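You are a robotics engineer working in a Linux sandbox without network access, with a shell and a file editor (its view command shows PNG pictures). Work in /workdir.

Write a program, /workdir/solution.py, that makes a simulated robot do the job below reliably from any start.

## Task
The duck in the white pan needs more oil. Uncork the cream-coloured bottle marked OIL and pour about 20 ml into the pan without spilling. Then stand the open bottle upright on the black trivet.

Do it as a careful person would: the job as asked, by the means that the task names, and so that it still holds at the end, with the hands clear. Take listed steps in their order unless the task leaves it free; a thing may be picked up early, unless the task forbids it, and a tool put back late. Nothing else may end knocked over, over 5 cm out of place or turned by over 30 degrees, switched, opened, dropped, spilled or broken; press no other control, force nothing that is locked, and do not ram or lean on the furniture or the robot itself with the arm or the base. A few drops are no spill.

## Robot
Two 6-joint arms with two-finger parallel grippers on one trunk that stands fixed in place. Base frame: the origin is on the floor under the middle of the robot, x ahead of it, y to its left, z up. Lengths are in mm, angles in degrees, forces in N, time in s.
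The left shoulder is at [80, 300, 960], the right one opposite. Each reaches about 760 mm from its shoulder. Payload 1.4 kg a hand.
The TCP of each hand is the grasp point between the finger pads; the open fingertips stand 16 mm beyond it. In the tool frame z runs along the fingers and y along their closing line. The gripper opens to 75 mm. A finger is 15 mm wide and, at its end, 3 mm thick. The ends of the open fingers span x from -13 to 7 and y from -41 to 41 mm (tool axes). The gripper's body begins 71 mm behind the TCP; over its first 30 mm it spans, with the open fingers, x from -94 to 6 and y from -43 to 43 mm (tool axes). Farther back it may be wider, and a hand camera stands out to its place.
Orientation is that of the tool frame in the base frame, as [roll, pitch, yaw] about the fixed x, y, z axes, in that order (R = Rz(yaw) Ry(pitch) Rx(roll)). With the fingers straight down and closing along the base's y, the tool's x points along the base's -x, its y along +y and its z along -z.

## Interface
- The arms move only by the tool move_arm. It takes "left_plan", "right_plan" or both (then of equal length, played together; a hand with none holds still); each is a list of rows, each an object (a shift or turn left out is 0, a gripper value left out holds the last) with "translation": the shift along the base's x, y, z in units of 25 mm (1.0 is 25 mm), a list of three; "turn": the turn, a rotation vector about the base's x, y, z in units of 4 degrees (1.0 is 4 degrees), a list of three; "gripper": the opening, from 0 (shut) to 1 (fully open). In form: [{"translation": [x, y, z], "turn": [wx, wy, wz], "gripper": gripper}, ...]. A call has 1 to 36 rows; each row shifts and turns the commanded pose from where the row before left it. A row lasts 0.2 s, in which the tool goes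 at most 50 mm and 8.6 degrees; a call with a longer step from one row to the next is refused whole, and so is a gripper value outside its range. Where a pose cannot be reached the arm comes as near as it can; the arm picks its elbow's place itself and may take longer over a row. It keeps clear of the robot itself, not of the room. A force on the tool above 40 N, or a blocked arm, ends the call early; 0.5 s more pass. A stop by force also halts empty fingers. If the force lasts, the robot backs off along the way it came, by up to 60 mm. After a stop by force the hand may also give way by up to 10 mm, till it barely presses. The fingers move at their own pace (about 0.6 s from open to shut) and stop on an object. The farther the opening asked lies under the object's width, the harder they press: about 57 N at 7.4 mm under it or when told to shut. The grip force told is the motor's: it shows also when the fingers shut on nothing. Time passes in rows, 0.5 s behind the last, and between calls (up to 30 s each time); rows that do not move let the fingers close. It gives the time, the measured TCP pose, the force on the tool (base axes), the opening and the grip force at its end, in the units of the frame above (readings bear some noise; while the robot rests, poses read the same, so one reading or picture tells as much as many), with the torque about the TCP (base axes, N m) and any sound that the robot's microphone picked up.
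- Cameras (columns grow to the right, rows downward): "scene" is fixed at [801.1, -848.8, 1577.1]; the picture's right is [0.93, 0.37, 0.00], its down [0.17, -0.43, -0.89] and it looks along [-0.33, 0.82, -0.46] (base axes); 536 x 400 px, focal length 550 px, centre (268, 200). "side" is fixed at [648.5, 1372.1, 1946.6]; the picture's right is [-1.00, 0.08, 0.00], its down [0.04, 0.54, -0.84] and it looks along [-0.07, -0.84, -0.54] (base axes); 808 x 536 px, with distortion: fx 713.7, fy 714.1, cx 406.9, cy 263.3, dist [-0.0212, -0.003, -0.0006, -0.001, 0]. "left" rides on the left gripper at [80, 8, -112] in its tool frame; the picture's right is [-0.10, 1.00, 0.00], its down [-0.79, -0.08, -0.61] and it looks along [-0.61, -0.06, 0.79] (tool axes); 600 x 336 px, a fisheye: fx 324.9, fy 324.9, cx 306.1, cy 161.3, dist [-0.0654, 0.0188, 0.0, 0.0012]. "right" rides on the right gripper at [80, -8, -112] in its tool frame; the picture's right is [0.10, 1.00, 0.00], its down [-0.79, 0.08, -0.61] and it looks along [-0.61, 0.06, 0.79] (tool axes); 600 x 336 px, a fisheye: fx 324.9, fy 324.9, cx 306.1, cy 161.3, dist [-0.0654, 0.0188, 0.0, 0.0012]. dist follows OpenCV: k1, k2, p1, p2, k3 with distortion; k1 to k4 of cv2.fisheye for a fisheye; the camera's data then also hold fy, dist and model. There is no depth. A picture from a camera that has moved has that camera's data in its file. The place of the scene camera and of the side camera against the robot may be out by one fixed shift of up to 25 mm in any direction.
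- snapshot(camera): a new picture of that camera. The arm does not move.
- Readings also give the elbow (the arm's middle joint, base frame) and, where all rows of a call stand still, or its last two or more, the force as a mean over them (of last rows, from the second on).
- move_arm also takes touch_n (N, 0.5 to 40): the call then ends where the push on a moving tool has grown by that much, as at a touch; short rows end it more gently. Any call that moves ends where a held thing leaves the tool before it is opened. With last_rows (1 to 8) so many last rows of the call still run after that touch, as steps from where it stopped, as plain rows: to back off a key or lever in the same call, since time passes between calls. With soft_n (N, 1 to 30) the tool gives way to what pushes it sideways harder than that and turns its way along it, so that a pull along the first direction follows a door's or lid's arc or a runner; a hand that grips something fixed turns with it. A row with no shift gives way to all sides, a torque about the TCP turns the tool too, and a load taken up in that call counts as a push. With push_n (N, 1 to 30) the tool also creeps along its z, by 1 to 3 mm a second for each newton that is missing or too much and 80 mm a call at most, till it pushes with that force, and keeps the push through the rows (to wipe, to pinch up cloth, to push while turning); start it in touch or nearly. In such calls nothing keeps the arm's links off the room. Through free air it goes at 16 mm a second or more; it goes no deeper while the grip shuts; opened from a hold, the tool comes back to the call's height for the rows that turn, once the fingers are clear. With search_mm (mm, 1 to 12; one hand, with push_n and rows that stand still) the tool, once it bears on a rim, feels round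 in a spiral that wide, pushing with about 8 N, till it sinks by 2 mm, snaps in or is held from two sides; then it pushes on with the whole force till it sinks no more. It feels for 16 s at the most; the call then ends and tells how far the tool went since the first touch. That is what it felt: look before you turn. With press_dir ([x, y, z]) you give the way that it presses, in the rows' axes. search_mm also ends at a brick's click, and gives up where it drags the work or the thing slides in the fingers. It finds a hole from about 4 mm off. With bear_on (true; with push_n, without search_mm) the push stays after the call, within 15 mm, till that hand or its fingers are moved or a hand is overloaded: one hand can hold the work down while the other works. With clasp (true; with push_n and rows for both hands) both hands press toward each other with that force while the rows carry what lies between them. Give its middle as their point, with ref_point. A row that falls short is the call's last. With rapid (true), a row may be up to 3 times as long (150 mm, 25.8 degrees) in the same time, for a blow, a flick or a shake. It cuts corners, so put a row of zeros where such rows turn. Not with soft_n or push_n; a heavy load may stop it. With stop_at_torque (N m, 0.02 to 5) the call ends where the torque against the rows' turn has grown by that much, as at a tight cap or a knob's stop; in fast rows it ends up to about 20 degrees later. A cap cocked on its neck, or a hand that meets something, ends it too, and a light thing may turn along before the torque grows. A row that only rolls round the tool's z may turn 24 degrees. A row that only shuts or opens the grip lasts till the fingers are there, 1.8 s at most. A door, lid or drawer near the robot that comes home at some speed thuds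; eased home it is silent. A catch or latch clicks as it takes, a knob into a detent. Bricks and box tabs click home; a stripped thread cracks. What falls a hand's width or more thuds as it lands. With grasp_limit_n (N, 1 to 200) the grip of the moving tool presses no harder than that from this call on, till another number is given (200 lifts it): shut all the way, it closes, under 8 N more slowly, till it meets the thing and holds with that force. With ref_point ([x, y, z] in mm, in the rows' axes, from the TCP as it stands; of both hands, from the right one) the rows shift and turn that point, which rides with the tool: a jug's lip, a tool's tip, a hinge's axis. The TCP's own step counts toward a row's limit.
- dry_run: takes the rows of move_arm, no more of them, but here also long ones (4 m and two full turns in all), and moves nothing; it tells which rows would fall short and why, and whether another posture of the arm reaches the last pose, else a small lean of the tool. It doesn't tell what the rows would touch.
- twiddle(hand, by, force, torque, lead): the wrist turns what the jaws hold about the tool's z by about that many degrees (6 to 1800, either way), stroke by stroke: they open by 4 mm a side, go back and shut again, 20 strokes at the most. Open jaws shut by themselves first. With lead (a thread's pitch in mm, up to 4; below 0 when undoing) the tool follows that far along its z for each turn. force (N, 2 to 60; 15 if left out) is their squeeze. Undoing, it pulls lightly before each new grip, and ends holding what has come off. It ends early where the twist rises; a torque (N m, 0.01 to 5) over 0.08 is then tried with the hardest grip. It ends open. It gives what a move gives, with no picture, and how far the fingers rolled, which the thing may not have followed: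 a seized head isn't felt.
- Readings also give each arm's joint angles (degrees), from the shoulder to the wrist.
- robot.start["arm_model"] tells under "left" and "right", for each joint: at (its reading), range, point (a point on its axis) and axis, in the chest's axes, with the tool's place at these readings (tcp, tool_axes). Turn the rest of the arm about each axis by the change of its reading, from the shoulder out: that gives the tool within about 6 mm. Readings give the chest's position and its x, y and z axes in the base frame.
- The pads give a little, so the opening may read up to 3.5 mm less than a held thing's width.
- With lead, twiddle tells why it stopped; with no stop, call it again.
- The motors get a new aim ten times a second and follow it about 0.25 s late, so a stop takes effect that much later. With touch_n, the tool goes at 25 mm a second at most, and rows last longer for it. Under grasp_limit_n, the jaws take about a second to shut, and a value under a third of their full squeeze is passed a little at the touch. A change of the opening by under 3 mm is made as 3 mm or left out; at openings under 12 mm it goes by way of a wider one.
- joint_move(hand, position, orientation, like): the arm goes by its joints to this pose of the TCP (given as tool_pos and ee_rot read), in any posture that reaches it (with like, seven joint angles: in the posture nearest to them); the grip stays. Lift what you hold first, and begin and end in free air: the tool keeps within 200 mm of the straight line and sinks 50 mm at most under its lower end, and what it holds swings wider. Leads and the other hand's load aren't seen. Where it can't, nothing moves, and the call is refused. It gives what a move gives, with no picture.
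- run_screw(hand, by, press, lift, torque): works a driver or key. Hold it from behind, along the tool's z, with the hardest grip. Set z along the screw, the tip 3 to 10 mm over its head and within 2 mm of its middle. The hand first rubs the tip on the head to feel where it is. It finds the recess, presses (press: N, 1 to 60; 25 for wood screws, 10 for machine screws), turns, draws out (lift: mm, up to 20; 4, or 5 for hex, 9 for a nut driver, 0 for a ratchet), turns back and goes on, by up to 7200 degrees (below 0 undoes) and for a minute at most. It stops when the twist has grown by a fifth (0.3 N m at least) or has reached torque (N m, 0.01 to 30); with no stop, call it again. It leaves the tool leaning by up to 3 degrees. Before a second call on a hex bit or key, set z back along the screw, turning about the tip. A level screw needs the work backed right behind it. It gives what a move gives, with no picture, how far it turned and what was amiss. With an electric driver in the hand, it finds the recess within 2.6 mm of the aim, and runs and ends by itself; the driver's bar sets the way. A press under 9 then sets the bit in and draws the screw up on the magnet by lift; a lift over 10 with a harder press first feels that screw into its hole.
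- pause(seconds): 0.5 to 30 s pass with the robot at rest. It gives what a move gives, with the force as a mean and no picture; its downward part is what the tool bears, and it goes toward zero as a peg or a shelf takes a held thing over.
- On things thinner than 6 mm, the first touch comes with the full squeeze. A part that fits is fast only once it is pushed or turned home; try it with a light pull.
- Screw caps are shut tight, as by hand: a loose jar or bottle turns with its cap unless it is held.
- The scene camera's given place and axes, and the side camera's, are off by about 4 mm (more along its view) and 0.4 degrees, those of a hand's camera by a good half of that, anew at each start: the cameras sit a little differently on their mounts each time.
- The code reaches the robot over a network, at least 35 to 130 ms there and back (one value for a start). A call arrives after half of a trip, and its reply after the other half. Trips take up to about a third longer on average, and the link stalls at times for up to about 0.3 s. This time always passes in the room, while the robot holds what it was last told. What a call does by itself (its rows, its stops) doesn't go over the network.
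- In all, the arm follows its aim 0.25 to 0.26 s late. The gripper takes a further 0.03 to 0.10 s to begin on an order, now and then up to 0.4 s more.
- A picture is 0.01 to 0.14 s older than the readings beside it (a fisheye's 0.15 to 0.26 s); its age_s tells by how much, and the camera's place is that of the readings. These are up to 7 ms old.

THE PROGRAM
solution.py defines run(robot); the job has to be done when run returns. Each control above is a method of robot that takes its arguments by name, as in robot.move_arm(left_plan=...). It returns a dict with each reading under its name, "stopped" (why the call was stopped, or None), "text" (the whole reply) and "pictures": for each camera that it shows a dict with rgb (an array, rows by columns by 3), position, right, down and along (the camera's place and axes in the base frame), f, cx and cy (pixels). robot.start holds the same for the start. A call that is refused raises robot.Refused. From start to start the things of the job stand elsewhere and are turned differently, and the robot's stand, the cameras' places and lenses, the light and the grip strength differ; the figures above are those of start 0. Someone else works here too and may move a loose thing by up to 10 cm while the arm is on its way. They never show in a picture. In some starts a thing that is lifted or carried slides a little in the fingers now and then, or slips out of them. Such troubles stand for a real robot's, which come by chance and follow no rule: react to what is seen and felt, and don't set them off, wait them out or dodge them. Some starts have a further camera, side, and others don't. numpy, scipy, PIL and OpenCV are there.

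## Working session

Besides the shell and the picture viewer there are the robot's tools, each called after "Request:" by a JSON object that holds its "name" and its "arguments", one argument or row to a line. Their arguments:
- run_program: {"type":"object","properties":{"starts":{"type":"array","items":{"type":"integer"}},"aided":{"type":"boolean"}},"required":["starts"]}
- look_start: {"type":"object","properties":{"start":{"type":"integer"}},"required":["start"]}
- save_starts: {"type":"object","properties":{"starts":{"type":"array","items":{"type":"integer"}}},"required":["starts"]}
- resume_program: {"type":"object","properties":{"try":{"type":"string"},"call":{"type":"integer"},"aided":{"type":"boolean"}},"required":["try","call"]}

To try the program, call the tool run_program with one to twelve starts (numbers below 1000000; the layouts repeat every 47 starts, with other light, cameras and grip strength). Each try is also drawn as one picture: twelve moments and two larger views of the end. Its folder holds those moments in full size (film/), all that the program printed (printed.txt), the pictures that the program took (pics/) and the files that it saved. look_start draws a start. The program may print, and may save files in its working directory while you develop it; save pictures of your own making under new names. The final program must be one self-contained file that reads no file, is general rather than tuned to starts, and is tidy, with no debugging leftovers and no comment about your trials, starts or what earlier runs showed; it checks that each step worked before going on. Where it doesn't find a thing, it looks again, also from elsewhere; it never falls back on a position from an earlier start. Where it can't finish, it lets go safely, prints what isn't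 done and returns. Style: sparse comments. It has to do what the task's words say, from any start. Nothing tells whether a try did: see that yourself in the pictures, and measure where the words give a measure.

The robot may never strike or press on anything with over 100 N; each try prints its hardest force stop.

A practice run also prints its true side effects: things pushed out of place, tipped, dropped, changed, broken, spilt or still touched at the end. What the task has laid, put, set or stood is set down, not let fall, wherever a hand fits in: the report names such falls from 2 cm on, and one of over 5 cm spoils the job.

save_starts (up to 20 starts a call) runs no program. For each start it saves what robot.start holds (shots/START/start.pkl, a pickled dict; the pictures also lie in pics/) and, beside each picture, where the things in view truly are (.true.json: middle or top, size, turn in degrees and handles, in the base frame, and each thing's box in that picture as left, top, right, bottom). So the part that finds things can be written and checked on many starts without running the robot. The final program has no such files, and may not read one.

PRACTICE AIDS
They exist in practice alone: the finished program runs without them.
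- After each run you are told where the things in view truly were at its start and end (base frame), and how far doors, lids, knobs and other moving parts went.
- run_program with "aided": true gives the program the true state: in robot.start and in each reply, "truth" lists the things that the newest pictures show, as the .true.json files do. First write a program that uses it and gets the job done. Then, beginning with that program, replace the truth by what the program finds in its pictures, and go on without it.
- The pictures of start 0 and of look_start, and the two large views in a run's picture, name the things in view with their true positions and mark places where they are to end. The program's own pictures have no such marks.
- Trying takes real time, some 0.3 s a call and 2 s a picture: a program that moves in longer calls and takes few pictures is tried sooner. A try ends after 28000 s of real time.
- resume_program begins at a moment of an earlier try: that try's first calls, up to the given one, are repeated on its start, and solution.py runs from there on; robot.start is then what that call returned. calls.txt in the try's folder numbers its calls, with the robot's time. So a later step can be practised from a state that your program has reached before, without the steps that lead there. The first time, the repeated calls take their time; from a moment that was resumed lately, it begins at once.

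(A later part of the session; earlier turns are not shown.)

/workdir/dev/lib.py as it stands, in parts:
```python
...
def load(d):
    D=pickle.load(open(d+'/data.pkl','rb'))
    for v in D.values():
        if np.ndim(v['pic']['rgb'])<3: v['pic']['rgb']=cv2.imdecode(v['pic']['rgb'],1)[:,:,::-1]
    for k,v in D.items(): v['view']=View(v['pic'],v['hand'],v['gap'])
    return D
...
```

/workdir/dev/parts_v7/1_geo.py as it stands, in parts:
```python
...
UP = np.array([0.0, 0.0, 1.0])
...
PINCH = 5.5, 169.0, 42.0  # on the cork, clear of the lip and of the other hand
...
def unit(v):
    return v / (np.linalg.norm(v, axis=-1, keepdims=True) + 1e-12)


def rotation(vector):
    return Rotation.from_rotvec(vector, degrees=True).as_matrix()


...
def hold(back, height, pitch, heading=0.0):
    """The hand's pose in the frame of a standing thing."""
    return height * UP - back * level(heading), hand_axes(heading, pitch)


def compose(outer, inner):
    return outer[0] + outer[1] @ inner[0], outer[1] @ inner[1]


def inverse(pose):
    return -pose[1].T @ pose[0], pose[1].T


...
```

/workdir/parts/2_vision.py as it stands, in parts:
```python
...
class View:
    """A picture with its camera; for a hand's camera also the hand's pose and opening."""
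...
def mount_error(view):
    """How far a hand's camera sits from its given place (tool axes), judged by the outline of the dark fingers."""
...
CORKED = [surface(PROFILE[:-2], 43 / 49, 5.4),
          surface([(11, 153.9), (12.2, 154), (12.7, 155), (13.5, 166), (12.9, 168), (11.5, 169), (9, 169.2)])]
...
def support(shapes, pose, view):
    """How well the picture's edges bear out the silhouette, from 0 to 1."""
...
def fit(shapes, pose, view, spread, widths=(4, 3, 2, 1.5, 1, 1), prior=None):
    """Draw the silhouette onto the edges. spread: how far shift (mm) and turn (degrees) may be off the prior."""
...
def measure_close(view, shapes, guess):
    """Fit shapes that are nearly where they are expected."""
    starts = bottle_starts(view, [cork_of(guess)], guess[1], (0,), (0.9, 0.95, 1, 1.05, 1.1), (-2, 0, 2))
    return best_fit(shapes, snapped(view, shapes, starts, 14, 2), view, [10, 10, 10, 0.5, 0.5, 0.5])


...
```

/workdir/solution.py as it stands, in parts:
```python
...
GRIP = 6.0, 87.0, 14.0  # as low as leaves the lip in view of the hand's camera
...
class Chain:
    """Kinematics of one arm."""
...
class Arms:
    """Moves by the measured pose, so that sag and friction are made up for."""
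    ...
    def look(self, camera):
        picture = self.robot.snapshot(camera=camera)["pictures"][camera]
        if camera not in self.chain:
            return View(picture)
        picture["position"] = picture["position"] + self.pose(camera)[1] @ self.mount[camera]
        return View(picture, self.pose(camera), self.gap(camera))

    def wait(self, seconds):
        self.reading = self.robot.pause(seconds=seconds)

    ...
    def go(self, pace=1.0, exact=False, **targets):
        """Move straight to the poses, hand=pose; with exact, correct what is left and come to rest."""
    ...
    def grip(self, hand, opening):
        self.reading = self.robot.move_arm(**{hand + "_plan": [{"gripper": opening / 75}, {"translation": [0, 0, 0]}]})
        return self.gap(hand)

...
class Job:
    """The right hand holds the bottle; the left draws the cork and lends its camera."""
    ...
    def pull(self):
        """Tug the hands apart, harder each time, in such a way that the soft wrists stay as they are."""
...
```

View /workdir/runs/059_start44/film.png

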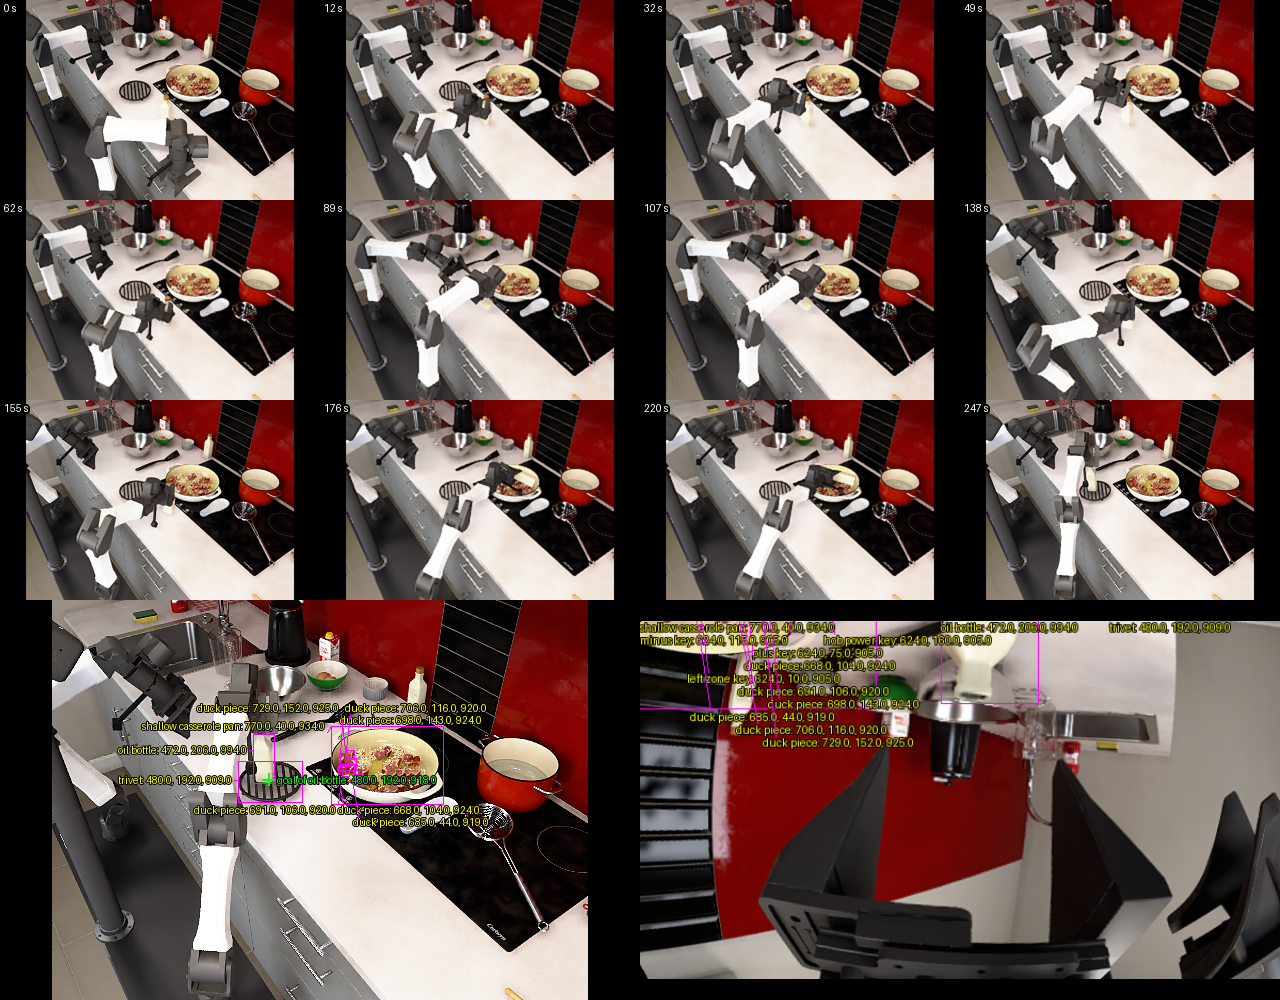

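```bash
cd /workdir && md5sum solution.py && cp solution.py dev/solution_059.py && awk '{printf "%s:%s:%s ", $1,$2,substr($4,1,4)} NR==140{exit}' runs/059_start44/calls.txt; echo; ls runs/059_start44/pics | grep png | head -50 | tr '\n' ' '
```

```text
bddac9605c5b70e7e57e086ccdda36a1  solution.py
1:1.2:move 2:1.3:snap 3:1.4:snap 4:4.8:move 5:4.9:snap 6:7.0:move 7:7.1:snap 8:9.2:move 9:9.3:snap 10:11.5:move 11:12.5:move 12:13.9:move 13:14.0:snap 14:16.0:move 15:16.1:snap 16:17.0:move 17:19.1:move 18:20.7:move 19:22.1:move 20:23.5:move 21:25.0:move 22:25.1:snap 23:25.2:snap 24:27.4:move 25:27.4:snap 26:29.4:move 27:29.5:snap 28:31.5:move 29:32.5:move 30:32.6:snap 31:34.6:move 32:35.6:move 33:37.2:move 34:37.3:snap 35:38.5:move 36:38.7:snap 37:40.1:move 38:40.2:snap 39:41.2:move 40:43.3:move 41:44.7:move 42:46.3:move 43:47.7:move 44:49.1:move 45:49.2:snap 46:49.3:snap 47:51.5:move 48:51.6:snap 49:53.7:move 50:53.8:snap 51:55.8:move 52:56.8:move 53:56.9:snap 54:59.1:move 55:60.1:move 56:61.8:move 57:61.8:snap 58:63.8:move 59:63.9:snap 60:64.8:move 61:66.6:move 62:70.2:move 63:71.7:move 64:72.7:move 65:77.5:move 66:79.2:move 67:80.3:move 68:80.4:snap 69:82.0:move 70:83.0:move 71:83.1:snap 72:85.0:move 73:86.0:move 74:86.1:snap 75:87.7:move 76:88.7:move 77:89.7:move 78:91.1:move 79:92.5:move 80:93.7:move 81:96.3:move 82:98.9:move 83:101.5:move 84:104.1:move 85:106.9:move 86:109.5:move 87:112.1:move 88:115.3:move 89:118.9:move 90:123.5:move 91:123.6:snap 92:125.8:move 93:127.6:move 94:128.6:move 95:129.6:move 96:130.6:move 97:132.0:move 98:134.0:move 99:135.2:move 100:137.6:move 101:137.7:snap 102:137.9:snap 103:139.6:move 104:141.4:move 105:142.6:move 106:143.4:move 107:144.2:move 108:145.0:move 109:145.8:move 110:146.7:move 111:147.5:move 112:148.3:move 113:149.5:move 114:150.7:move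 115:150.9:snap 116:152.3:move 117:152.4:snap 118:153.3:move 119:155.1:move 120:155.4:snap 121:155.5:snap 122:157.9:move 123:158.0:snap 124:158.3:snap 125:158.4:snap 126:159.7:move 127:164.7:move 128:164.8:snap 129:165.0:snap 130:167.5:move 131:168.7:move 132:170.1:move 133:170.2:snap 134:170.5:snap 135:170.6:snap 136:170.8:snap 137:170.9:snap 138:171.1:snap 139:172.2:move 140:172.3:snap 
000_left.png 000_right.png 000_scene.png 000_side.png 002_scene.png 003_side.png 005_right.png 008_right.png 010_right.png 015_right.png 017_right.png 026_scene.png 027_side.png 029_right.png 031_right.png 035_right.png 040_right.png 042_right.png 044_right.png 053_scene.png 054_side.png 056_right.png 058_right.png 062_right.png 067_right.png 069_right.png 080_left.png 084_left.png 087_left.png 110_left.png 122_left.png 123_right.png 137_right.png 139_right.png 143_scene.png 144_side.png 146_right.png 147_scene.png 148_side.png 151_right.png 152_right.png 157_right.png 158_right.png 159_right.png 160_right.png 161_right.png 162_right.png 164_right.png 165_right.png 166_right.png 
```

```bash
cd /workdir && python - <<'EOF'
import cv2,numpy as np
d='runs/059_start44/'
ims=[cv2.imread(d+'pics/%s.png'%n)[::-1,::-1].copy() for n in ('084_left','087_left','110_left','123_right')]
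for im,n in zip(ims,('084_left','087_left','110_left','123_right')): cv2.putText(im,n,(3,18),0,0.6,(255,0,255),2)
f=[cv2.resize(cv2.imread(d+'film/'+n)[20:230,150:525],(600,336)) for n in sorted(__import__('os').listdir(d+'film'))[5:7]]
cv2.imwrite('dev/v.png',np.vstack([np.hstack(ims[:2]),np.hstack(ims[2:]),np.hstack(f)]))
EOF
```

```text
(no output)
```

View /workdir/dev/v.png

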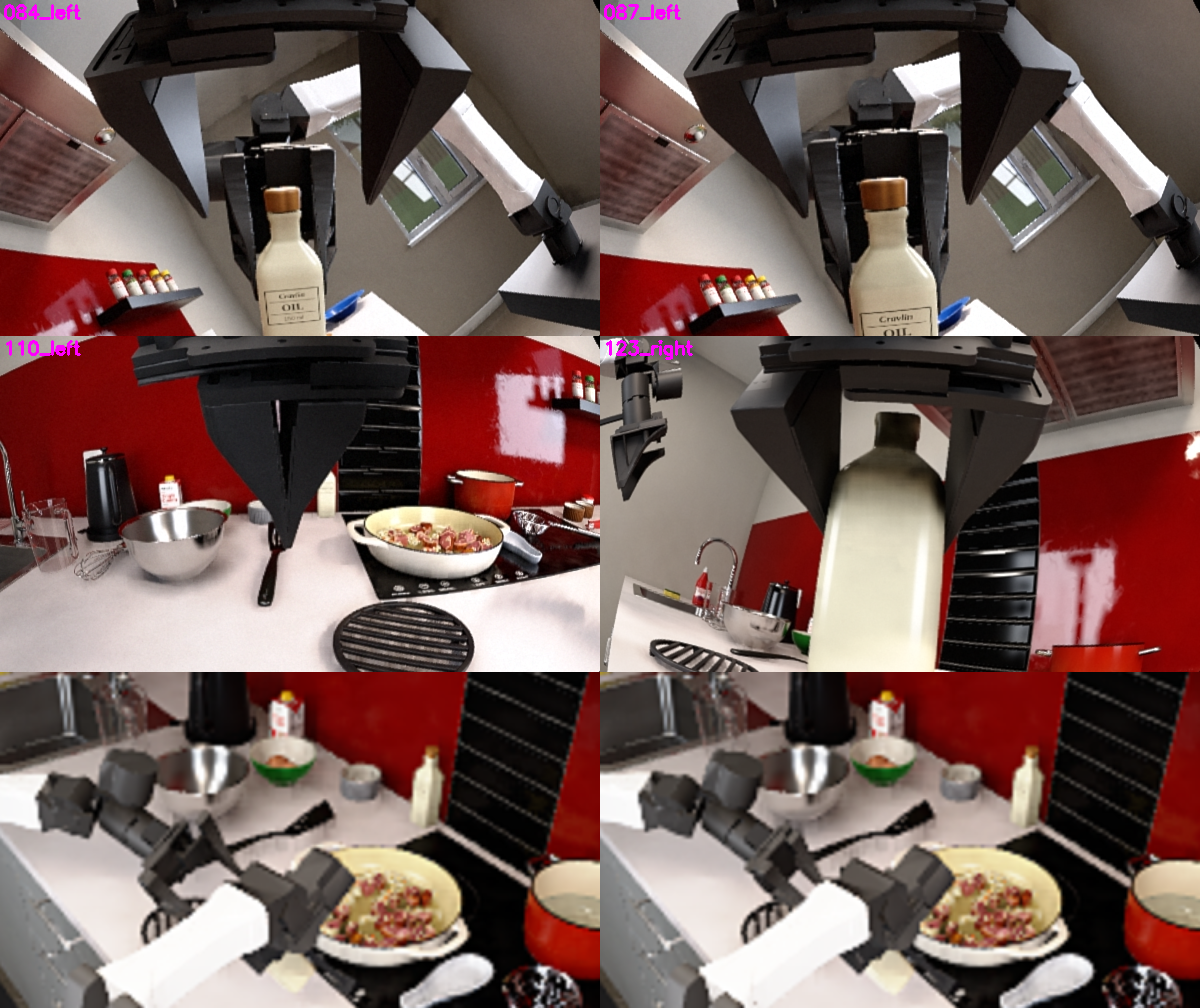

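```bash
cd /workdir && cat > dev/probe.py <<'EOF'
def run(robot):
    print(robot.start["text"][:900])
    for c in ("left", "right"):
        x = robot.snapshot(camera=c)
        print(c, [(t["name"], t.get("centre"), t.get("tilt")) for t in x.get("truth") or [] if t["name"] in ("cork stopper", "oil bottle")])
EOF
cp dev/probe.py solution.py
```

```text
(no output)
```

Request:
{"name": "resume_program", "arguments": {
  "try": "059_start44",
  "call": 88,
  "aided": true
}}

```text
start 44: the program ran to its end; ended at 116 s after 2 calls; force stops 0; side effects: oil tipped; oil/cap on the floor; oil is still touched; picture: runs/060_start44/film.png
truly, at the start (base frame, mm): oil bottle middle [485.0, -102.0, 976.0], turned 115.0 degrees; shallow casserole pan middle [770.0, 40.0, 934.0], turned -90.0 degrees; trivet top [480.0, 192.0, 918.0], turned 63.0 degrees; trivet middle [480.0, 192.0, 909.0], turned 63.0 degrees; duck piece middle [668.0, 104.0, 924.0], turned -90.0 degrees; duck piece middle [698.0, 143.0, 924.0], turned -90.0 degrees; slotted turner middle [758.0, 367.0, 916.0], turned -2.0 degrees; cork stopper middle [485.0, -102.0, 1055.0], turned 115.0 degrees; duck piece middle [691.0, 106.0, 920.0], turned -90.0 degrees
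truly, at the end (base frame, mm): oil bottle middle [446.0, -157.0, 1055.0], turned -170.0 degrees; shallow casserole pan middle [770.0, 40.0, 934.0], turned -90.0 degrees; trivet top [480.0, 192.0, 918.0], turned 63.0 degrees; right zone key middle [624.0, -100.0, 905.0], slid to -0.0 (shut 0.0, open 2.0); middle zone key middle [624.0, -45.0, 905.0], slid to -0.0 (shut 0.0, open 2.0); left zone key middle [624.0, 10.0, 905.0], slid to -0.0 (shut 0.0, open 2.0); duck piece middle [680.0, -40.0, 921.0], turned -90.0 degrees; duck piece middle [704.0, -58.0, 924.0], turned -90.0 degrees; duck piece middle [665.0, 14.0, 921.0], turned -90.0 degrees; duck piece middle [690.0, -4.0, 923.0], turned -90.0 degrees; duck piece middle [704.0, -20.0, 920.0], turned -90.0 degrees; plus key middle [624.0, 75.0, 905.0], slid to -0.0 (shut 0.0, open 2.0); duck piece middle [728.0, -44.0, 922.0], turned -90.0 degrees; duck piece middle [685.0, 43.0, 919.0], turned -90.0 degrees; spoon rest middle [743.0, -175.0, 915.0], turned -89.0 degrees; duck piece middle [709.0, 27.0, 918.0], turned -90.0 degrees
truly, parts that move: right zone key slides from 0 (shut) to 2 (open) mm: -0 at the start, -0 to -0 on the way, -0 at the end; middle zone key slides from 0 (shut) to 2 (open) mm: -0 at the start, -0 to -0 on the way, -0 at the end; left zone key slides from 0 (shut) to 2 (open) mm: -0 at the start, -0 to -0 on the way, -0 at the end; top pan drawer unit pan drawer slides from 0 (shut) to 635 (open) mm: 0 at the start, 0 to 0 on the way, 0 at the end; plus key slides from 0 (shut) to 2 (open) mm: -0 at the start, -0 to -0 on the way, -0 at the end
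t: 115.3
left_tool_pos: [383.1, -70.8, 1268.7]
left_ee_rot: [96.8, 53.8, 19.4]
left_contact_force: [-0.7, -0.7, -0.3]
left_wrist_torque: [-0.03, 0.02, 0.02]
left_finger_gap: 0.0
left_grasp_force: 41.3
left_joint angles: [40.2, 2.8, 0.0, 78.0, 14.2, 54.1, -39.0]
left_elbow: [85.0, 279.1, 1224.1]
right_tool_pos: [438.5, -156.4, 1068.5]
right_ee_rot: [-159.4, 42.5, -69.3]
right_contact_force: [0.4, -0.9, -1.3]
right_wrist_torque: [0.05, 0.05, 0.01]
right_finger_gap: 48.3
right_grasp_force: 51.2
right_joint angles: [8.9, 15.2, 0.0, 72.8, 74.8, 46.3, -86.7]
right_elbow: [148.0, -285.9, 1215.1]
left joints allow a turn about the tool's z of: [70.0, -150.0]
right joints allow a turn about the tool's z of: [210.0, -30.0]
chest position: [-0.0, 0.0, 959.9]
chest axes: [[1.0, 0.0, 0.0], [0.0, 1.0, 0.0], [0.0, 0.0, 1.0]]
heard: pop, thud
stopped in row 11 (left hand): the held thing left the tool; 
left [('oil bottle', [446.0, -157.0, 1055.0], 39)]
right [('oil bottle', [446.0, -157.0, 1055.0], 39)]
```

Request:
{"name": "resume_program", "arguments": {
  "try": "059_start44",
  "call": 87,
  "aided": true
}}

```text
start 44: the program ran to its end; ended at 112 s after 2 calls; force stops 0; side effects: oil is still touched; oil/cap is still touched; picture: runs/061_start44/film.png
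truly, at the start (base frame, mm): oil bottle middle [485.0, -102.0, 976.0], turned 115.0 degrees; shallow casserole pan middle [770.0, 40.0, 934.0], turned -90.0 degrees; trivet top [480.0, 192.0, 918.0], turned 63.0 degrees; trivet middle [480.0, 192.0, 909.0], turned 63.0 degrees; duck piece middle [668.0, 104.0, 924.0], turned -90.0 degrees; duck piece middle [698.0, 143.0, 924.0], turned -90.0 degrees; slotted turner middle [758.0, 367.0, 916.0], turned -2.0 degrees; cork stopper middle [485.0, -102.0, 1055.0], turned 115.0 degrees; duck piece middle [691.0, 106.0, 920.0], turned -90.0 degrees
truly, at the end (base frame, mm): oil bottle middle [435.0, -114.0, 1103.0], turned -168.0 degrees; shallow casserole pan middle [770.0, 40.0, 934.0], turned -90.0 degrees; trivet top [480.0, 192.0, 918.0], turned 63.0 degrees; cork stopper middle [396.0, -89.0, 1167.0], turned -169.0 degrees; right zone key middle [624.0, -100.0, 905.0], slid to -0.0 (shut 0.0, open 2.0); middle zone key middle [624.0, -45.0, 905.0], slid to -0.0 (shut 0.0, open 2.0); left zone key middle [624.0, 10.0, 905.0], slid to -0.0 (shut 0.0, open 2.0); duck piece middle [680.0, -40.0, 921.0], turned -90.0 degrees; duck piece middle [665.0, 14.0, 921.0], turned -90.0 degrees; duck piece middle [704.0, -58.0, 924.0], turned -90.0 degrees; plus key middle [624.0, 75.0, 905.0], slid to -0.0 (shut 0.0, open 2.0); duck piece middle [690.0, -4.0, 923.0], turned -90.0 degrees; duck piece middle [704.0, -20.0, 920.0], turned -90.0 degrees; duck piece middle [685.0, 43.0, 919.0], turned -90.0 degrees; duck piece middle [728.0, -44.0, 922.0], turned -90.0 degrees; minus key middle [624.0, 115.0, 905.0], slid to -0.0 (shut 0.0, open 2.0)
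truly, parts that move: right zone key slides from 0 (shut) to 2 (open) mm: -0 at the start, -0 to -0 on the way, -0 at the end; middle zone key slides from 0 (shut) to 2 (open) mm: -0 at the start, -0 to -0 on the way, -0 at the end; left zone key slides from 0 (shut) to 2 (open) mm: -0 at the start, -0 to -0 on the way, -0 at the end; top pan drawer unit pan drawer slides from 0 (shut) to 635 (open) mm: 0 at the start, 0 to 0 on the way, 0 at the end; plus key slides from 0 (shut) to 2 (open) mm: -0 at the start, -0 to -0 on the way, -0 at the end; minus key slides from 0 (shut) to 2 (open) mm: -0 at the start, -0 to -0 on the way, -0 at the end
t: 112.1
left_tool_pos: [408.0, -67.6, 1154.8]
left_ee_rot: [128.0, 57.3, 51.0]
left_contact_force: [2.0, -3.2, -2.4]
left_wrist_torque: [0.13, 0.12, 0.14]
left_finger_gap: 24.6
left_grasp_force: 53.5
left_joint angles: [39.7, 7.8, 0.0, 83.5, 21.3, 59.4, -38.9]
left_elbow: [103.0, 264.1, 1222.1]
right_tool_pos: [428.2, -120.1, 1114.8]
right_ee_rot: [-144.7, 49.6, -53.0]
right_contact_force: [-0.9, -1.0, -0.3]
right_wrist_torque: [-0.07, -0.01, 0.03]
right_finger_gap: 48.3
right_grasp_force: 51.2
right_joint angles: [10.5, 11.8, 0.0, 72.2, 71.6, 35.5, -87.1]
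right_elbow: [133.0, -285.9, 1218.1]
left joints allow a turn about the tool's z of: [80.0, -160.0]
right joints allow a turn about the tool's z of: [210.0, -30.0]
chest position: [-0.0, 0.0, 959.9]
chest axes: [[1.0, 0.0, -0.0001], [0.0, 1.0, 0.0], [0.0001, 0.0, 1.0]]
left [('oil bottle', [435.0, -114.0, 1103.0], 36), ('cork stopper', [396.0, -89.0, 1167.0], 36)]
right [('oil bottle', [435.0, -114.0, 1103.0], 36), ('cork stopper', [396.0, -89.0, 1167.0], 36)]
```

Request:
{"name": "resume_program", "arguments": {
  "try": "059_start44",
  "call": 78,
  "aided": true
}}

```text
start 44: the program ran to its end; ended at 91 s after 2 calls; force stops 0; side effects: oil is still touched; picture: runs/062_start44/film.png
truly, at the start (base frame, mm): oil bottle middle [485.0, -102.0, 976.0], turned 115.0 degrees; shallow casserole pan middle [770.0, 40.0, 934.0], turned -90.0 degrees; trivet top [480.0, 192.0, 918.0], turned 63.0 degrees; trivet middle [480.0, 192.0, 909.0], turned 63.0 degrees; duck piece middle [668.0, 104.0, 924.0], turned -90.0 degrees; duck piece middle [698.0, 143.0, 924.0], turned -90.0 degrees; slotted turner middle [758.0, 367.0, 916.0], turned -2.0 degrees; cork stopper middle [485.0, -102.0, 1055.0], turned 115.0 degrees; duck piece middle [691.0, 106.0, 920.0], turned -90.0 degrees
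truly, at the end (base frame, mm): oil bottle middle [437.0, -112.0, 1102.0], turned -169.0 degrees; shallow casserole pan middle [770.0, 40.0, 934.0], turned -90.0 degrees; trivet top [480.0, 192.0, 918.0], turned 63.0 degrees; cork stopper middle [398.0, -88.0, 1167.0], turned -169.0 degrees; right zone key middle [624.0, -100.0, 905.0], slid to -0.0 (shut 0.0, open 2.0); middle zone key middle [624.0, -45.0, 905.0], slid to -0.0 (shut 0.0, open 2.0); left zone key middle [624.0, 10.0, 905.0], slid to -0.0 (shut 0.0, open 2.0); duck piece middle [680.0, -40.0, 921.0], turned -90.0 degrees; duck piece middle [665.0, 14.0, 921.0], turned -90.0 degrees; duck piece middle [704.0, -58.0, 924.0], turned -90.0 degrees; plus key middle [624.0, 75.0, 905.0], slid to -0.0 (shut 0.0, open 2.0); duck piece middle [690.0, -4.0, 923.0], turned -90.0 degrees; duck piece middle [704.0, -20.0, 920.0], turned -90.0 degrees; duck piece middle [685.0, 43.0, 919.0], turned -90.0 degrees; duck piece middle [728.0, -44.0, 922.0], turned -90.0 degrees; minus key middle [624.0, 115.0, 905.0], slid to -0.0 (shut 0.0, open 2.0)
truly, parts that move: right zone key slides from 0 (shut) to 2 (open) mm: -0 at the start, -0 to -0 on the way, -0 at the end; middle zone key slides from 0 (shut) to 2 (open) mm: -0 at the start, -0 to -0 on the way, -0 at the end; left zone key slides from 0 (shut) to 2 (open) mm: -0 at the start, -0 to -0 on the way, -0 at the end; top pan drawer unit pan drawer slides from 0 (shut) to 635 (open) mm: 0 at the start, 0 to 0 on the way, 0 at the end; plus key slides from 0 (shut) to 2 (open) mm: -0 at the start, -0 to -0 on the way, -0 at the end; minus key slides from 0 (shut) to 2 (open) mm: -0 at the start, -0 to -0 on the way, -0 at the end
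t: 91.1
left_tool_pos: [407.4, -68.1, 1150.9]
left_ee_rot: [126.4, 58.0, 49.5]
left_contact_force: [-2.2, 0.4, -3.8]
left_wrist_torque: [-0.06, -0.02, 0.06]
left_finger_gap: 75.0
left_grasp_force: 0.1
left_joint angles: [39.6, 7.1, 0.0, 86.2, 18.3, 58.9, -38.3]
left_elbow: [101.0, 266.1, 1222.1]
right_tool_pos: [428.3, -115.9, 1114.3]
right_ee_rot: [-143.2, 50.6, -52.0]
right_contact_force: [3.8, -1.6, -0.6]
right_wrist_torque: [0.05, 0.12, 0.02]
right_finger_gap: 48.3
right_grasp_force: 51.2
right_joint angles: [10.7, 11.0, 0.0, 74.2, 68.8, 34.5, -85.5]
right_elbow: [129.0, -286.9, 1219.1]
left joints allow a turn about the tool's z of: [80.0, -160.0]
chest position: [-0.0, 0.0, 959.9]
chest axes: [[1.0, 0.0, 0.0], [0.0, 1.0, 0.0], [0.0, 0.0, 1.0]]
left [('oil bottle', [437.0, -112.0, 1102.0], 35), ('cork stopper', [398.0, -88.0, 1167.0], 35)]
right [('oil bottle', [437.0, -112.0, 1102.0], 35), ('cork stopper', [398.0, -88.0, 1167.0], 35)]
```

```bash
cd /workdir && ls runs/060_start44/pics runs/061_start44/pics runs/062_start44/pics | grep png | tail -30 | tr '\n' ' '; python - <<'EOF'
import cv2,numpy as np,glob
rows=[]
for d in ('062','061'):
    L=sorted(glob.glob('runs/%s_start44/pics/*_left.png'%d))[-1]; R=sorted(glob.glob('runs/%s_start44/pics/*_right.png'%d))[-1]
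    r=[]
    for f,(y0,x0) in ((L,(100,190)),(R,(0,200))):
        im=cv2.imread(f)[::-1,::-1][y0:y0+170,x0:x0+200]; im=cv2.resize(im,None,fx=3,fy=3,interpolation=cv2.INTER_CUBIC); cv2.putText(im,f[5:],(3,18),0,0.6,(255,0,255),2); r.append(im)
    rows.append(np.hstack(r))
cv2.imwrite('dev/v.png',np.vstack(rows))
EOF
```

```text
108_left.png 109_right.png 106_left.png 107_right.png 094_left.png 095_right.png 
```

View /workdir/dev/v.png

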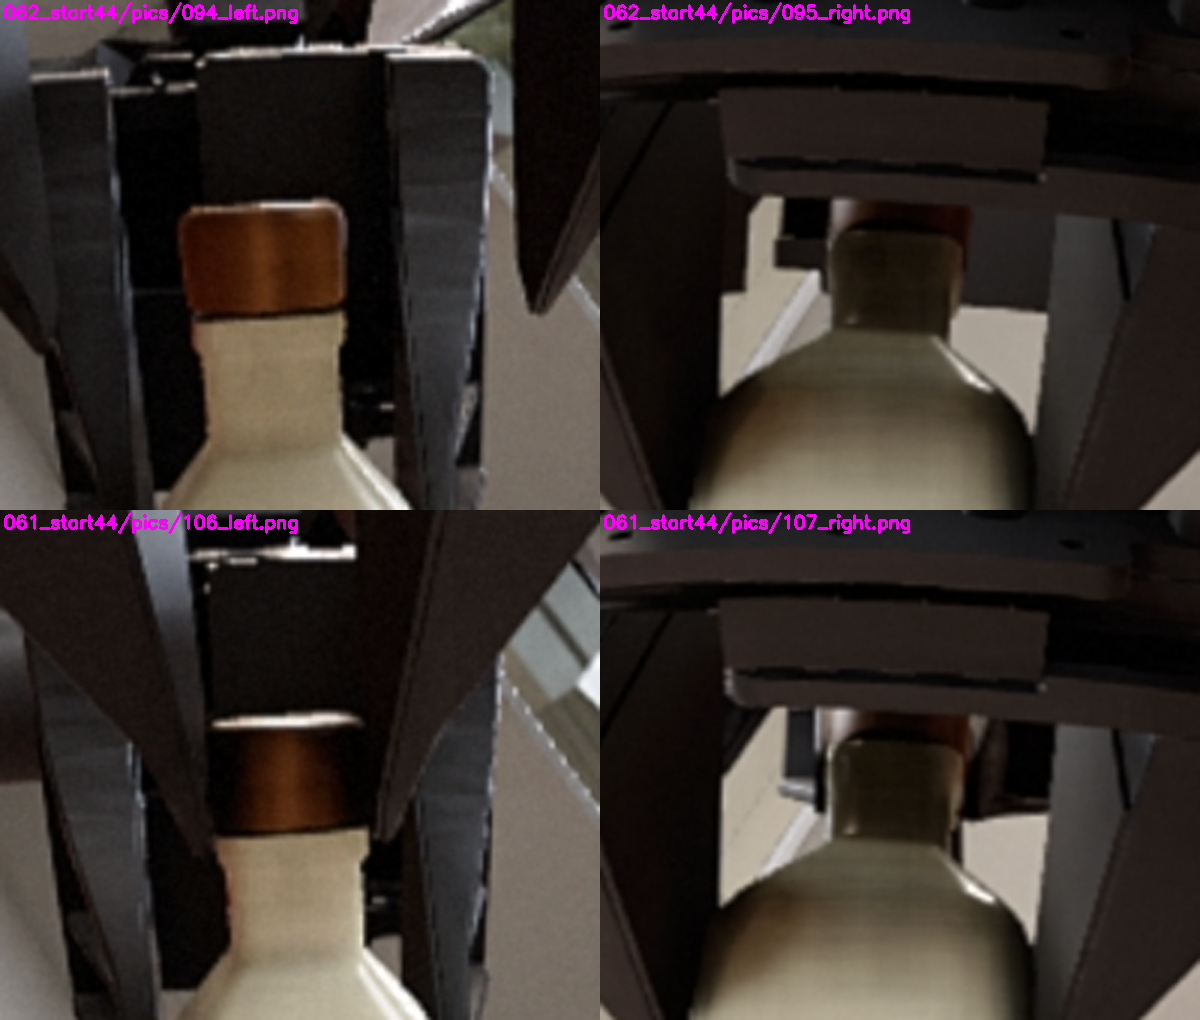

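```bash
cd /workdir && grep -l "cork has slipped" runs/*/printed.txt | tr '\n' ' '; echo; for r in 046 047 048 049 050 051 052 053 054 055 056 057; do n=$(ls -d runs/${r}_* | wc -l); s=$(grep -l "right hand): the held thing left" runs/${r}_*/log.txt 2>/dev/null | wc -l); c=$(grep -l "left hand): the held thing left" runs/${r}_*/log.txt 2>/dev/null| wc -l); echo "$r n=$n bottle-slip=$s left-slip=$c"; done; grep -H "left hand): the held thing left" runs/04[6-9]*/log.txt runs/05*/log.txt | cut -c1-170; grep -H -A4 "right hand): the held thing left" runs/05[3-7]*/log.txt | grep -E "right [0-9]|held thing" | cut -c1-150 | head -30
```

```text
runs/059_start44/printed.txt 
046 n=6 bottle-slip=1 left-slip=1
047 n=8 bottle-slip=2 left-slip=1
048 n=6 bottle-slip=1 left-slip=0
049 n=1 bottle-slip=0 left-slip=0
050 n=12 bottle-slip=3 left-slip=0
051 n=12 bottle-slip=1 left-slip=0
052 n=10 bottle-slip=1 left-slip=0
053 n=12 bottle-slip=1 left-slip=0
054 n=8 bottle-slip=0 left-slip=0
055 n=8 bottle-slip=0 left-slip=0
056 n=12 bottle-slip=5 left-slip=2
057 n=12 bottle-slip=1 left-slip=1
runs/046_start10/log.txt:  48.5    ! stopped in row 5 (left hand): the held thing left the tool; the commanded pose is now the measured one ['stopped in row 5 (left hand)
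runs/047_start26/log.txt:  48.3    ! stopped in row 8 (left hand): the held thing left the tool; the commanded pose is now the measured one ['stopped in row 8 (left hand)
runs/056_start295/log.txt: 136.2    ! stopped in row 6 (left hand): the held thing left the tool; the commanded pose is now the measured one ['stopped in row 6 (left hand
runs/056_start312/log.txt:  75.3    ! stopped in row 6 (left hand): the held thing left the tool; the commanded pose is now the measured one ['stopped in row 6 (left hand
runs/057_start330/log.txt:  62.8    ! stopped in row 7 (left hand): the held thing left the tool; the commanded pose is now the measured one ['stopped in row 7 (left hand
runs/057_start330/log.txt: 101.2    ! stopped in row 6 (left hand): the held thing left the tool; the commanded pose is now the measured one ['stopped in row 6 (left hand
runs/053_start210/log.txt: 157.6    ! stopped in row 6 (right hand): the held thing left the tool; the commanded pose is now the measured one ['stoppe
runs/053_start210/log.txt- 157.6      right 6/1 [ 481.5 -209.7 1097.4] head 14 pitch 5.8 gap 0.0 F [0.4, 0.1, 0.2] q [ 10. -16. 130. -19.  86.   2.] 
runs/053_start210/log.txt- 157.6 > grip right 75
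runs/056_start290/log.txt:  34.0    ! stopped in row 6 (right hand): the held thing left the tool; the commanded pose is now the measured one ['stoppe
runs/056_start290/log.txt-  34.0      right 6/1 [ 486.5  -37.7 1094.7] head 75 pitch 10.0 gap 0.0 F [0.6, 0.7, 0.6] q [ 16.  13.  97.  -1.  32. -20.] 
runs/056_start290/log.txt-  34.0 > grip right 75
runs/056_start292/log.txt:  32.7    ! stopped in row 6 (right hand): the held thing left the tool; the commanded pose is now the measured one ['stoppe
runs/056_start292/log.txt-  32.7      right 6/1 [ 507.8 -119.1 1118.6] head 44 pitch 7.3 gap 0.0 F [-0.8, -0.3, -0.9] q [ 12.  -1. 112. -12.  58. -11.
runs/056_start292/log.txt-  32.7 > grip right 75
runs/056_start295/log.txt:  36.2    ! stopped in row 5 (right hand): the held thing left the tool; the commanded pose is now the measured one ['stoppe
runs/056_start295/log.txt-  36.2      right 6/1 [ 415.8 -154.7 1097.7] head 46 pitch 8.3 gap 0.0 F [-0.4, 0.1, -0.6] q [  8. -22. 132.  -9.  53. -12.]
runs/056_start295/log.txt-  36.2 > grip right 75
runs/056_start295/log.txt:  66.7    ! stopped in row 6 (right hand): the held thing left the tool; the commanded pose is now the measured one ['stoppe
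runs/056_start295/log.txt-  66.7      right 6/1 [ 416.6 -157.1 1108.4] head 46 pitch 8.0 gap 0.0 F [-0.9, -0.4, 0.8] q [  8. -22. 130.  -7.  52. -12.]
runs/056_start295/log.txt-  66.7 > grip right 75
runs/056_start307/log.txt:  24.1    ! stopped in row 6 (right hand): the held thing left the tool; the commanded pose is now the measured one ['stoppe
runs/056_start307/log.txt-  24.1      right 6/1 [ 415.3  -86.  1102. ] head -3 pitch 11.5 gap 0.0 F [2.8, 1.3, 0.3] q [ 47. -10. 118.  -1. 139.  17.] 
runs/056_start307/log.txt-  24.1 > grip right 75
runs/056_start307/log.txt:  49.5    ! stopped in row 6 (right hand): the held thing left the tool; the commanded pose is now the measured one ['stoppe
runs/056_start307/log.txt-  49.5      right 6/1 [ 418.9  -89.4 1102.1] head -1 pitch 10.4 gap 0.0 F [-0.2, -0.5, 0.2] q [ 46. -11. 120.  -4. 136.  16.
runs/056_start307/log.txt-  49.5 > grip right 75
runs/056_start312/log.txt:  23.4    ! stopped in row 5 (right hand): the held thing left the tool; the commanded pose is now the measured one ['stoppe
runs/056_start312/log.txt-  23.4      right 6/1 [ 391.4 -199.9 1057.8] head -0 pitch 12.3 gap 24.8 F [-0.3, -1.0, 0.3] q [ 30. -31. 142.  -7. 119.   6
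runs/056_start312/log.txt-  23.4 > lower right 130
runs/056_start312/log.txt-  24.1      right 1/1 [ 392.4 -199.9 1057.3] head -1 pitch 11.8 gap 24.8 F [0.7, -0.4, 3.9] q [ 30. -31. 143.  -8. 120.   6.
runs/057_start292/log.txt:  30.4    ! stopped in row 5 (right hand): the held thing left the tool; the commanded pose is now the measured one ['stoppe
runs/057_start292/log.txt-  30.4      right 6/1 [ 506.7 -117.4 1093.4] head 44 pitch 8.8 gap 25.0 F [0.6, -0.1, -0.4] q [ 13.  -0. 115. -15.  60. -10.
runs/057_start292/log.txt-  30.4 > lower right 130
runs/057_start292/log.txt-  31.2      right 1/1 [ 506.9 -117.9 1091.8] head 44 pitch 8.7 gap 25.0 F [-0.9, 0.2, 0.8] q [ 13.  -0. 116. -15.  60. -10.]
```

```bash
cd /workdir/dev && cat > t73.py <<'EOF'
from lib import *
def pic(f):
    j=json.load(open(f[:-3]+'json')); j['rgb']=cv2.imread(f)[:,:,::-1]; return j
def pose(p,r): return np.array(p),Rotation.from_euler('xyz',r,degrees=True).as_matrix()
print(open('../runs/061_start44/pics/106_left.json').read()[:500])
def hand_of(j):
    cam=Rotation.from_matrix(np.array([j['right'],j['down'],j['along']]).T).as_matrix()
    return cam
for f,hand,gap in (('../runs/062_start44/pics/094_left.png',pose([407.4,-68.1,1150.9],[126.4,58.0,49.5]),75),('../runs/061_start44/pics/106_left.png',pose([408.0,-67.6,1154.8],[128.0,57.3,51.0]),24.6)):
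    j=pic(f)
    if gap==75: m=mount_error(View(j,hand,gap)); print('mount',m)
    j['position']=np.array(j['position'])+hand[1]@m; v=View(j,hand,gap)
    for yaw in (0,90):
        g=compose(hand,inverse(hold(*PINCH,yaw)))
        s,b=measure_close(v,CORKED,g); b=fit(CORKED,b,v,[10,10,10,3,3,3],(2,1.5,1,1,1))
        rel=compose(inverse((b[0],b[1]@rotation(yaw*UP))),hand)
        print(yaw,'%.2f'%s,'%.2f'%support(CORKED,b,v),'TCP in bottle frame',rel[0],'pitch %.1f'%np.degrees(np.arcsin(-rel[1][2,2])),'tip',rel[0]+16*rel[1][:,2])
EOF
python t73.py
```

```text
{"position": [408.6, 67.1, 1128.1], "right": [0.8577, 0.0865, 0.5069], "down": [-0.513, 0.2122, 0.8317], "along": [-0.0357, -0.9734, 0.2263], "f": 324.9, "cx": 306.1, "cy": 161.3, "fy": 324.9, "dist": [-0.0654, 0.0188, 0.0, 0.0012], "model": "fisheye", "age_s": 0.196}
mount [ 4.4 -1.6 -4.4]
0 0.43 0.46 TCP in bottle frame [ -3.5  -4.6 161.5] pitch 40.8 tip [  8.6  -3.9 151. ]
90 0.54 0.50 TCP in bottle frame [ -6.2  -4.2 161.8] pitch 41.6 tip [  5.7  -4.4 151.2]
0 0.41 0.44 TCP in bottle frame [ -2.5  -0.4 162.2] pitch 41.4 tip [  9.5   0.6 151.6]
90 0.43 0.61 TCP in bottle frame [ -4.7   1.  162.2] pitch 44.6 tip [  6.7   0.5 151. ]
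```

```bash
cd /workdir && cat dev/exp.sh; head -40 dev/exp.py; ls dev/rp | head; cd dev; cat > t74.py <<'EOF'
from lib import *
import re
def pic(f):
    j=json.load(open(f[:-3]+'json')); j['rgb']=cv2.imread(f)[:,:,::-1]; return j
# pinch pose reached (as believed) against the aim, in the traced runs
rows=[]
for d in sorted(glob.glob('/workdir/runs/05[0-7]*')):
    if not os.path.exists(d+'/log.txt'): continue
    L=open(d+'/log.txt').read().split('\n')
    for i,l in enumerate(L):
        if '> grip left 0' in l:
            j=max(k for k in range(i) if 'see measure_close' in L[k]); n=int(re.search(r'measure_close (\d+)',L[j]).group(1))
            mv=[x for x in L[j:i] if re.search(r'\s+left \d+/',x)]
            p=np.array([float(x) for x in re.search(r'\[(.*?)\]',mv[-1]).group(1).split()])
            D=pickle.load(open(d+'/data.pkl','rb')); b=[c for c in D[n]['calls'] if c[0]=='measure_close'][0][2][1]
            r=(p-b[0])@b[1]; z=D[n]['hand'][1][:,2]@b[1]; f=unit(z*[1,1,0])
            deeper=re.findall(r'> pinch (\d+)','\n'.join(L[:i]))[-1]
            rest='\n'.join(L[i:]); out=re.search(r'< pull (\w+)',rest); seg=rest[:out.start()] if out else ''
            force=re.findall(r'left \d+/(\d+)',seg); gaps=re.findall(r'left \d+/\d+ .*?gap ([\d.]+)',seg)
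            rows.append((os.path.basename(d),int(deeper),len(mv),-r@f,r[2],r@np.cross(UP,f),out and out.group(1),force[-1:] ,gaps[:1],gaps[-2:]))
for r in rows:
    if r[6]!='True' or abs(r[4]-169)>3 or abs(r[3]-5.5)>3: print('%s deeper %d moves %d back %.1f height %.1f side %.1f'%r[:6],*r[6:])
A=np.array([r[3:6] for r in rows if r[1]==0]); print(len(rows),A.mean(0),A.std(0),np.bincount([r[2] for r in rows]))
EOF
python t74.py
```

```text
#!/bin/bash
cd /workdir; (cat dev/exp.py; echo "TARGET=($1,$2,${3:-1025})") > solution.py
import numpy as np, cv2
from scipy.spatial.transform import Rotation as Ro
np.set_printoptions(precision=1,suppress=True)
def run(robot):
    S={}
    def look(c='right'):
        x=robot.snapshot(camera=c)
        for t in x.get('truth') or []:
            if 'centre' in t and 'duck' not in t['name']: S[t['name']]=t
        return x
    def axes(): return Ro.from_euler('xyz',S['x']['right_ee_rot'],degrees=True).as_matrix()
    def move(shift=(0,0,0),turn=(0,0,0),n=2):
        row={'translation':(np.array(shift)/25/n).tolist(),'turn':(np.array(turn)/4/n).tolist()}
        S['x']=x=robot.move_arm(right_plan=[row]*n+[{'translation':[0,0,0]}])
        if x['stopped']: print(x['stopped'])
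    def roll(a): move(turn=-a*axes()[:,2],n=max(1,int(abs(a)/5)+1))
    def lip():
        look(); R=axes(); u=R@[-0.97,0,-0.243]
        return np.array(S['oil bottle']['centre'])+76*u-[770,-160,0], np.degrees(np.arccos(u[2]))
    S['x']=robot.pause(seconds=0.5); roll(8)
    for i in range(3):
        p,t=lip(); e=np.array(TARGET)-p
        if np.linalg.norm(e)<5: break
        move(e,n=5)
    for a in (90,91.4): roll(a-lip()[1])
    robot.pause(seconds=2)
    roll(94.8-lip()[1]); roll(94.8-lip()[1]); print('lip',lip(),S['oil bottle']['tilt'])
    robot.pause(seconds=5)
    roll(-30); move((0,0,50),n=3); roll(-60); move((-230,-120,30),n=12)
    t0=S['x']['t']; ims=[]
    for i in range(5):
        x=look('side'); pic=x['pictures']['side']
        s=np.arange(160,-160,-1.0); P=np.dstack(np.broadcast_arrays(770+s[:,None],-160+s[None],925.))-pic['position']
        uv=np.dstack([P@pic['right'],P@pic['down']])/(P@pic['along'])[...,None]*pic['f']+[pic['cx'],pic['cy']]
        ims.append(cv2.remap(np.asarray(pic['rgb'])[:,:,2::-1].astype(np.uint8),uv.astype(np.float32),None,cv2.INTER_CUBIC))
        if i<4:
            x=robot.pause(seconds=15); print(round(x['t']-t0),[l for l in x['text'].split('\n') if 'heard' in l],end=' ')
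    cv2.imwrite('pan.png',np.hstack(ims))
    g=[cv2.GaussianBlur(np.log(im[...,2]+30.)-np.log(im[...,1]+30.),(0,0),2) for im in ims]
    print('changed',[int((abs((a-np.median(a))-(g[0]-np.median(g[0])))>0.17).sum()) for a in g[1:]])
041_start10.pkl
041_start15.pkl
041_start19.pkl
041_start20.pkl
042_start10.pkl
042_start19.pkl
042_start20.pkl
042_start22.pkl
046_start10.pkl
046_start20.pkl
055_start236 deeper 0 moves 4 back 6.8 height 165.4 side -1.5 True ['14'] ['24.8'] ['24.8', '24.8']
056_start295 deeper 0 moves 1 back 5.6 height 167.0 side 0.7 False ['22'] ['24.7'] ['24.7', '0.0']
056_start312 deeper 0 moves 1 back 4.0 height 171.4 side 0.7 False ['10'] ['24.7'] ['24.7', '0.0']
057_start330 deeper 0 moves 1 back 5.7 height 168.5 side 1.6 False ['16'] ['24.8'] ['24.8', '0.0']
057_start330 deeper 2 moves 2 back 2.8 height 168.5 side -0.7 False ['18'] ['24.8'] ['24.8', '0.0']
057_start330 deeper 4 moves 1 back 0.6 height 167.9 side 2.0 True ['26'] ['24.8'] ['24.8', '24.8']
81 [  5.2 169.3   0.4] [0.9 1.3 0.8] [ 0 56 19  4  2]
```

Request:
{"name": "save_starts", "arguments": {
  "starts": [44]
}}

```text
shots/44: start.pkl, pics/000_scene.true.json, pics/000_right.true.json, pics/000_left.true.json, pics/000_side.true.json
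```

```bash
cd /workdir && cat > dev/mkprobe.py <<'EOF'
import sys; sys.path.insert(0,'/workdir/dev')
from lib import *
start,body=sys.argv[1],open(sys.argv[2]).read()
S=pickle.load(open('/workdir/shots/%s/start.pkl'%start,'rb'))
def pose(h): return np.array(S[h+'_tool_pos']),Rotation.from_euler('xyz',S[h+'_ee_rot'],degrees=True).as_matrix()
M={h:mount_error(View(S['pictures'][h],pose(h),S[h+'_finger_gap'])).round(2).tolist() for h in ('left','right')}
print(M)
src=''.join(open(f).read() for f in sorted(glob.glob('/workdir/parts/*.py')))
src+='''
np.set_printoptions(precision=1,suppress=True,linewidth=200)
def _init(self,robot):
    self.robot,self.reading=robot,robot.start
    self.chain={h:Chain(%r,h) for h in ("left","right")}; self.mount={h:np.array(m) for h,m in %r.items()}
Arms.__init__=_init
def resumed(robot):
    robot.start.setdefault("pictures",{}); job=Job(robot); job.cameras=["scene","side"]; return job
'''%({'arm_model':json.loads(json.dumps(S['arm_model'],default=lambda a:a.tolist())),'chest position':list(S['chest position'])},M)
open('/workdir/solution.py','w').write(src+body+'\n'.join(sys.argv[3:])+'\n')
EOF
cat > dev/p_pull.py <<'EOF'
def run(robot):
    job=resumed(robot); arms=job.arms
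    job.held=inverse(hold(*GRIP,90))
    def where():
        v=arms.look('left'); g=compose(v.hand,inverse(hold(*PINCH,90)))
        s,b=measure_close(v,CORKED,g); b=fit(CORKED,b,v,[10,10,10,3,3,3],(2,1.5,1,1,1))
        print('%.2f TCP'%s,compose(inverse((b[0],b[1]@rotation(90*UP))),v.hand)[0]); return b
    b=where()
    if FIX:
        arms.go(0.5,True,left=compose(b,hold(*PINCH,90))); b=where()
    job.cork=compose(inverse(arms.pose('left')),b); print('gap',arms.grip('left',0))
    _play=arms.play
    def play(paths,marks,**k):
        try: _play(paths,marks,**k)
        finally: print(int(max(marks)),arms.gap('left'),arms.reading['stopped'] or '',end=' | ')
    arms.play=play
    print(job.pull()); arms.wait(1); print('gap',arms.gap('left'))
EOF
python dev/mkprobe.py 44 dev/p_pull.py "FIX=False"
```

```text
{'left': [3.6, -3.2, -2.8], 'right': [2.4, -2.4, -0.8]}
```

Request:
{"name": "resume_program", "arguments": {
  "try": "059_start44",
  "call": 78
}}

```text
start 44: the program ran to its end; ended at 121 s after 13 calls; force stops 0; side effects: oil is still touched; oil/cap is still touched; picture: runs/064_start44/film.png
truly, at the start (base frame, mm): oil bottle middle [485.0, -102.0, 976.0], turned 115.0 degrees; shallow casserole pan middle [770.0, 40.0, 934.0], turned -90.0 degrees; trivet top [480.0, 192.0, 918.0], turned 63.0 degrees; trivet middle [480.0, 192.0, 909.0], turned 63.0 degrees; duck piece middle [668.0, 104.0, 924.0], turned -90.0 degrees; duck piece middle [698.0, 143.0, 924.0], turned -90.0 degrees; slotted turner middle [758.0, 367.0, 916.0], turned -2.0 degrees; cork stopper middle [485.0, -102.0, 1055.0], turned 115.0 degrees; duck piece middle [691.0, 106.0, 920.0], turned -90.0 degrees
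truly, at the end (base frame, mm): oil bottle middle [444.0, -127.0, 1085.0], turned -170.0 degrees; shallow casserole pan middle [770.0, 40.0, 934.0], turned -90.0 degrees; trivet top [480.0, 192.0, 918.0], turned 63.0 degrees; cork stopper middle [385.0, -94.0, 1213.0], turned -167.0 degrees; right zone key middle [624.0, -100.0, 905.0], slid to -0.0 (shut 0.0, open 2.0); middle zone key middle [624.0, -45.0, 905.0], slid to -0.0 (shut 0.0, open 2.0); left zone key middle [624.0, 10.0, 905.0], slid to -0.0 (shut 0.0, open 2.0); duck piece middle [680.0, -40.0, 921.0], turned -90.0 degrees; duck piece middle [665.0, 14.0, 921.0], turned -90.0 degrees; duck piece middle [704.0, -58.0, 924.0], turned -90.0 degrees; duck piece middle [690.0, -4.0, 923.0], turned -90.0 degrees; plus key middle [624.0, 75.0, 905.0], slid to -0.0 (shut 0.0, open 2.0); duck piece middle [704.0, -20.0, 920.0], turned -90.0 degrees; duck piece middle [685.0, 43.0, 919.0], turned -90.0 degrees; duck piece middle [728.0, -44.0, 922.0], turned -90.0 degrees; duck piece middle [709.0, 27.0, 918.0], turned -90.0 degrees
truly, parts that move: right zone key slides from 0 (shut) to 2 (open) mm: -0 at the start, -0 to -0 on the way, -0 at the end; middle zone key slides from 0 (shut) to 2 (open) mm: -0 at the start, -0 to -0 on the way, -0 at the end; left zone key slides from 0 (shut) to 2 (open) mm: -0 at the start, -0 to -0 on the way, -0 at the end; plus key slides from 0 (shut) to 2 (open) mm: -0 at the start, -0 to -0 on the way, -0 at the end; minus key slides from 0 (shut) to 2 (open) mm: -0 at the start, -0 to -0 on the way, -0 at the end
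0.54 TCP [ -7.9  -2.7 162.2]
gap 24.8
4 24.8  | 10 24.8  | 12 24.8  | 14 24.8  | 16 24.8  | 18 24.6  | 20 24.6  | 22 24.6  | 24 24.6  | 26 23.1  | True
gap 23.1
```

```bash
cd /workdir && python dev/mkprobe.py 44 dev/p_pull.py "FIX=True"
```

```text
{'left': [3.6, -3.2, -2.8], 'right': [2.4, -2.4, -0.8]}
```

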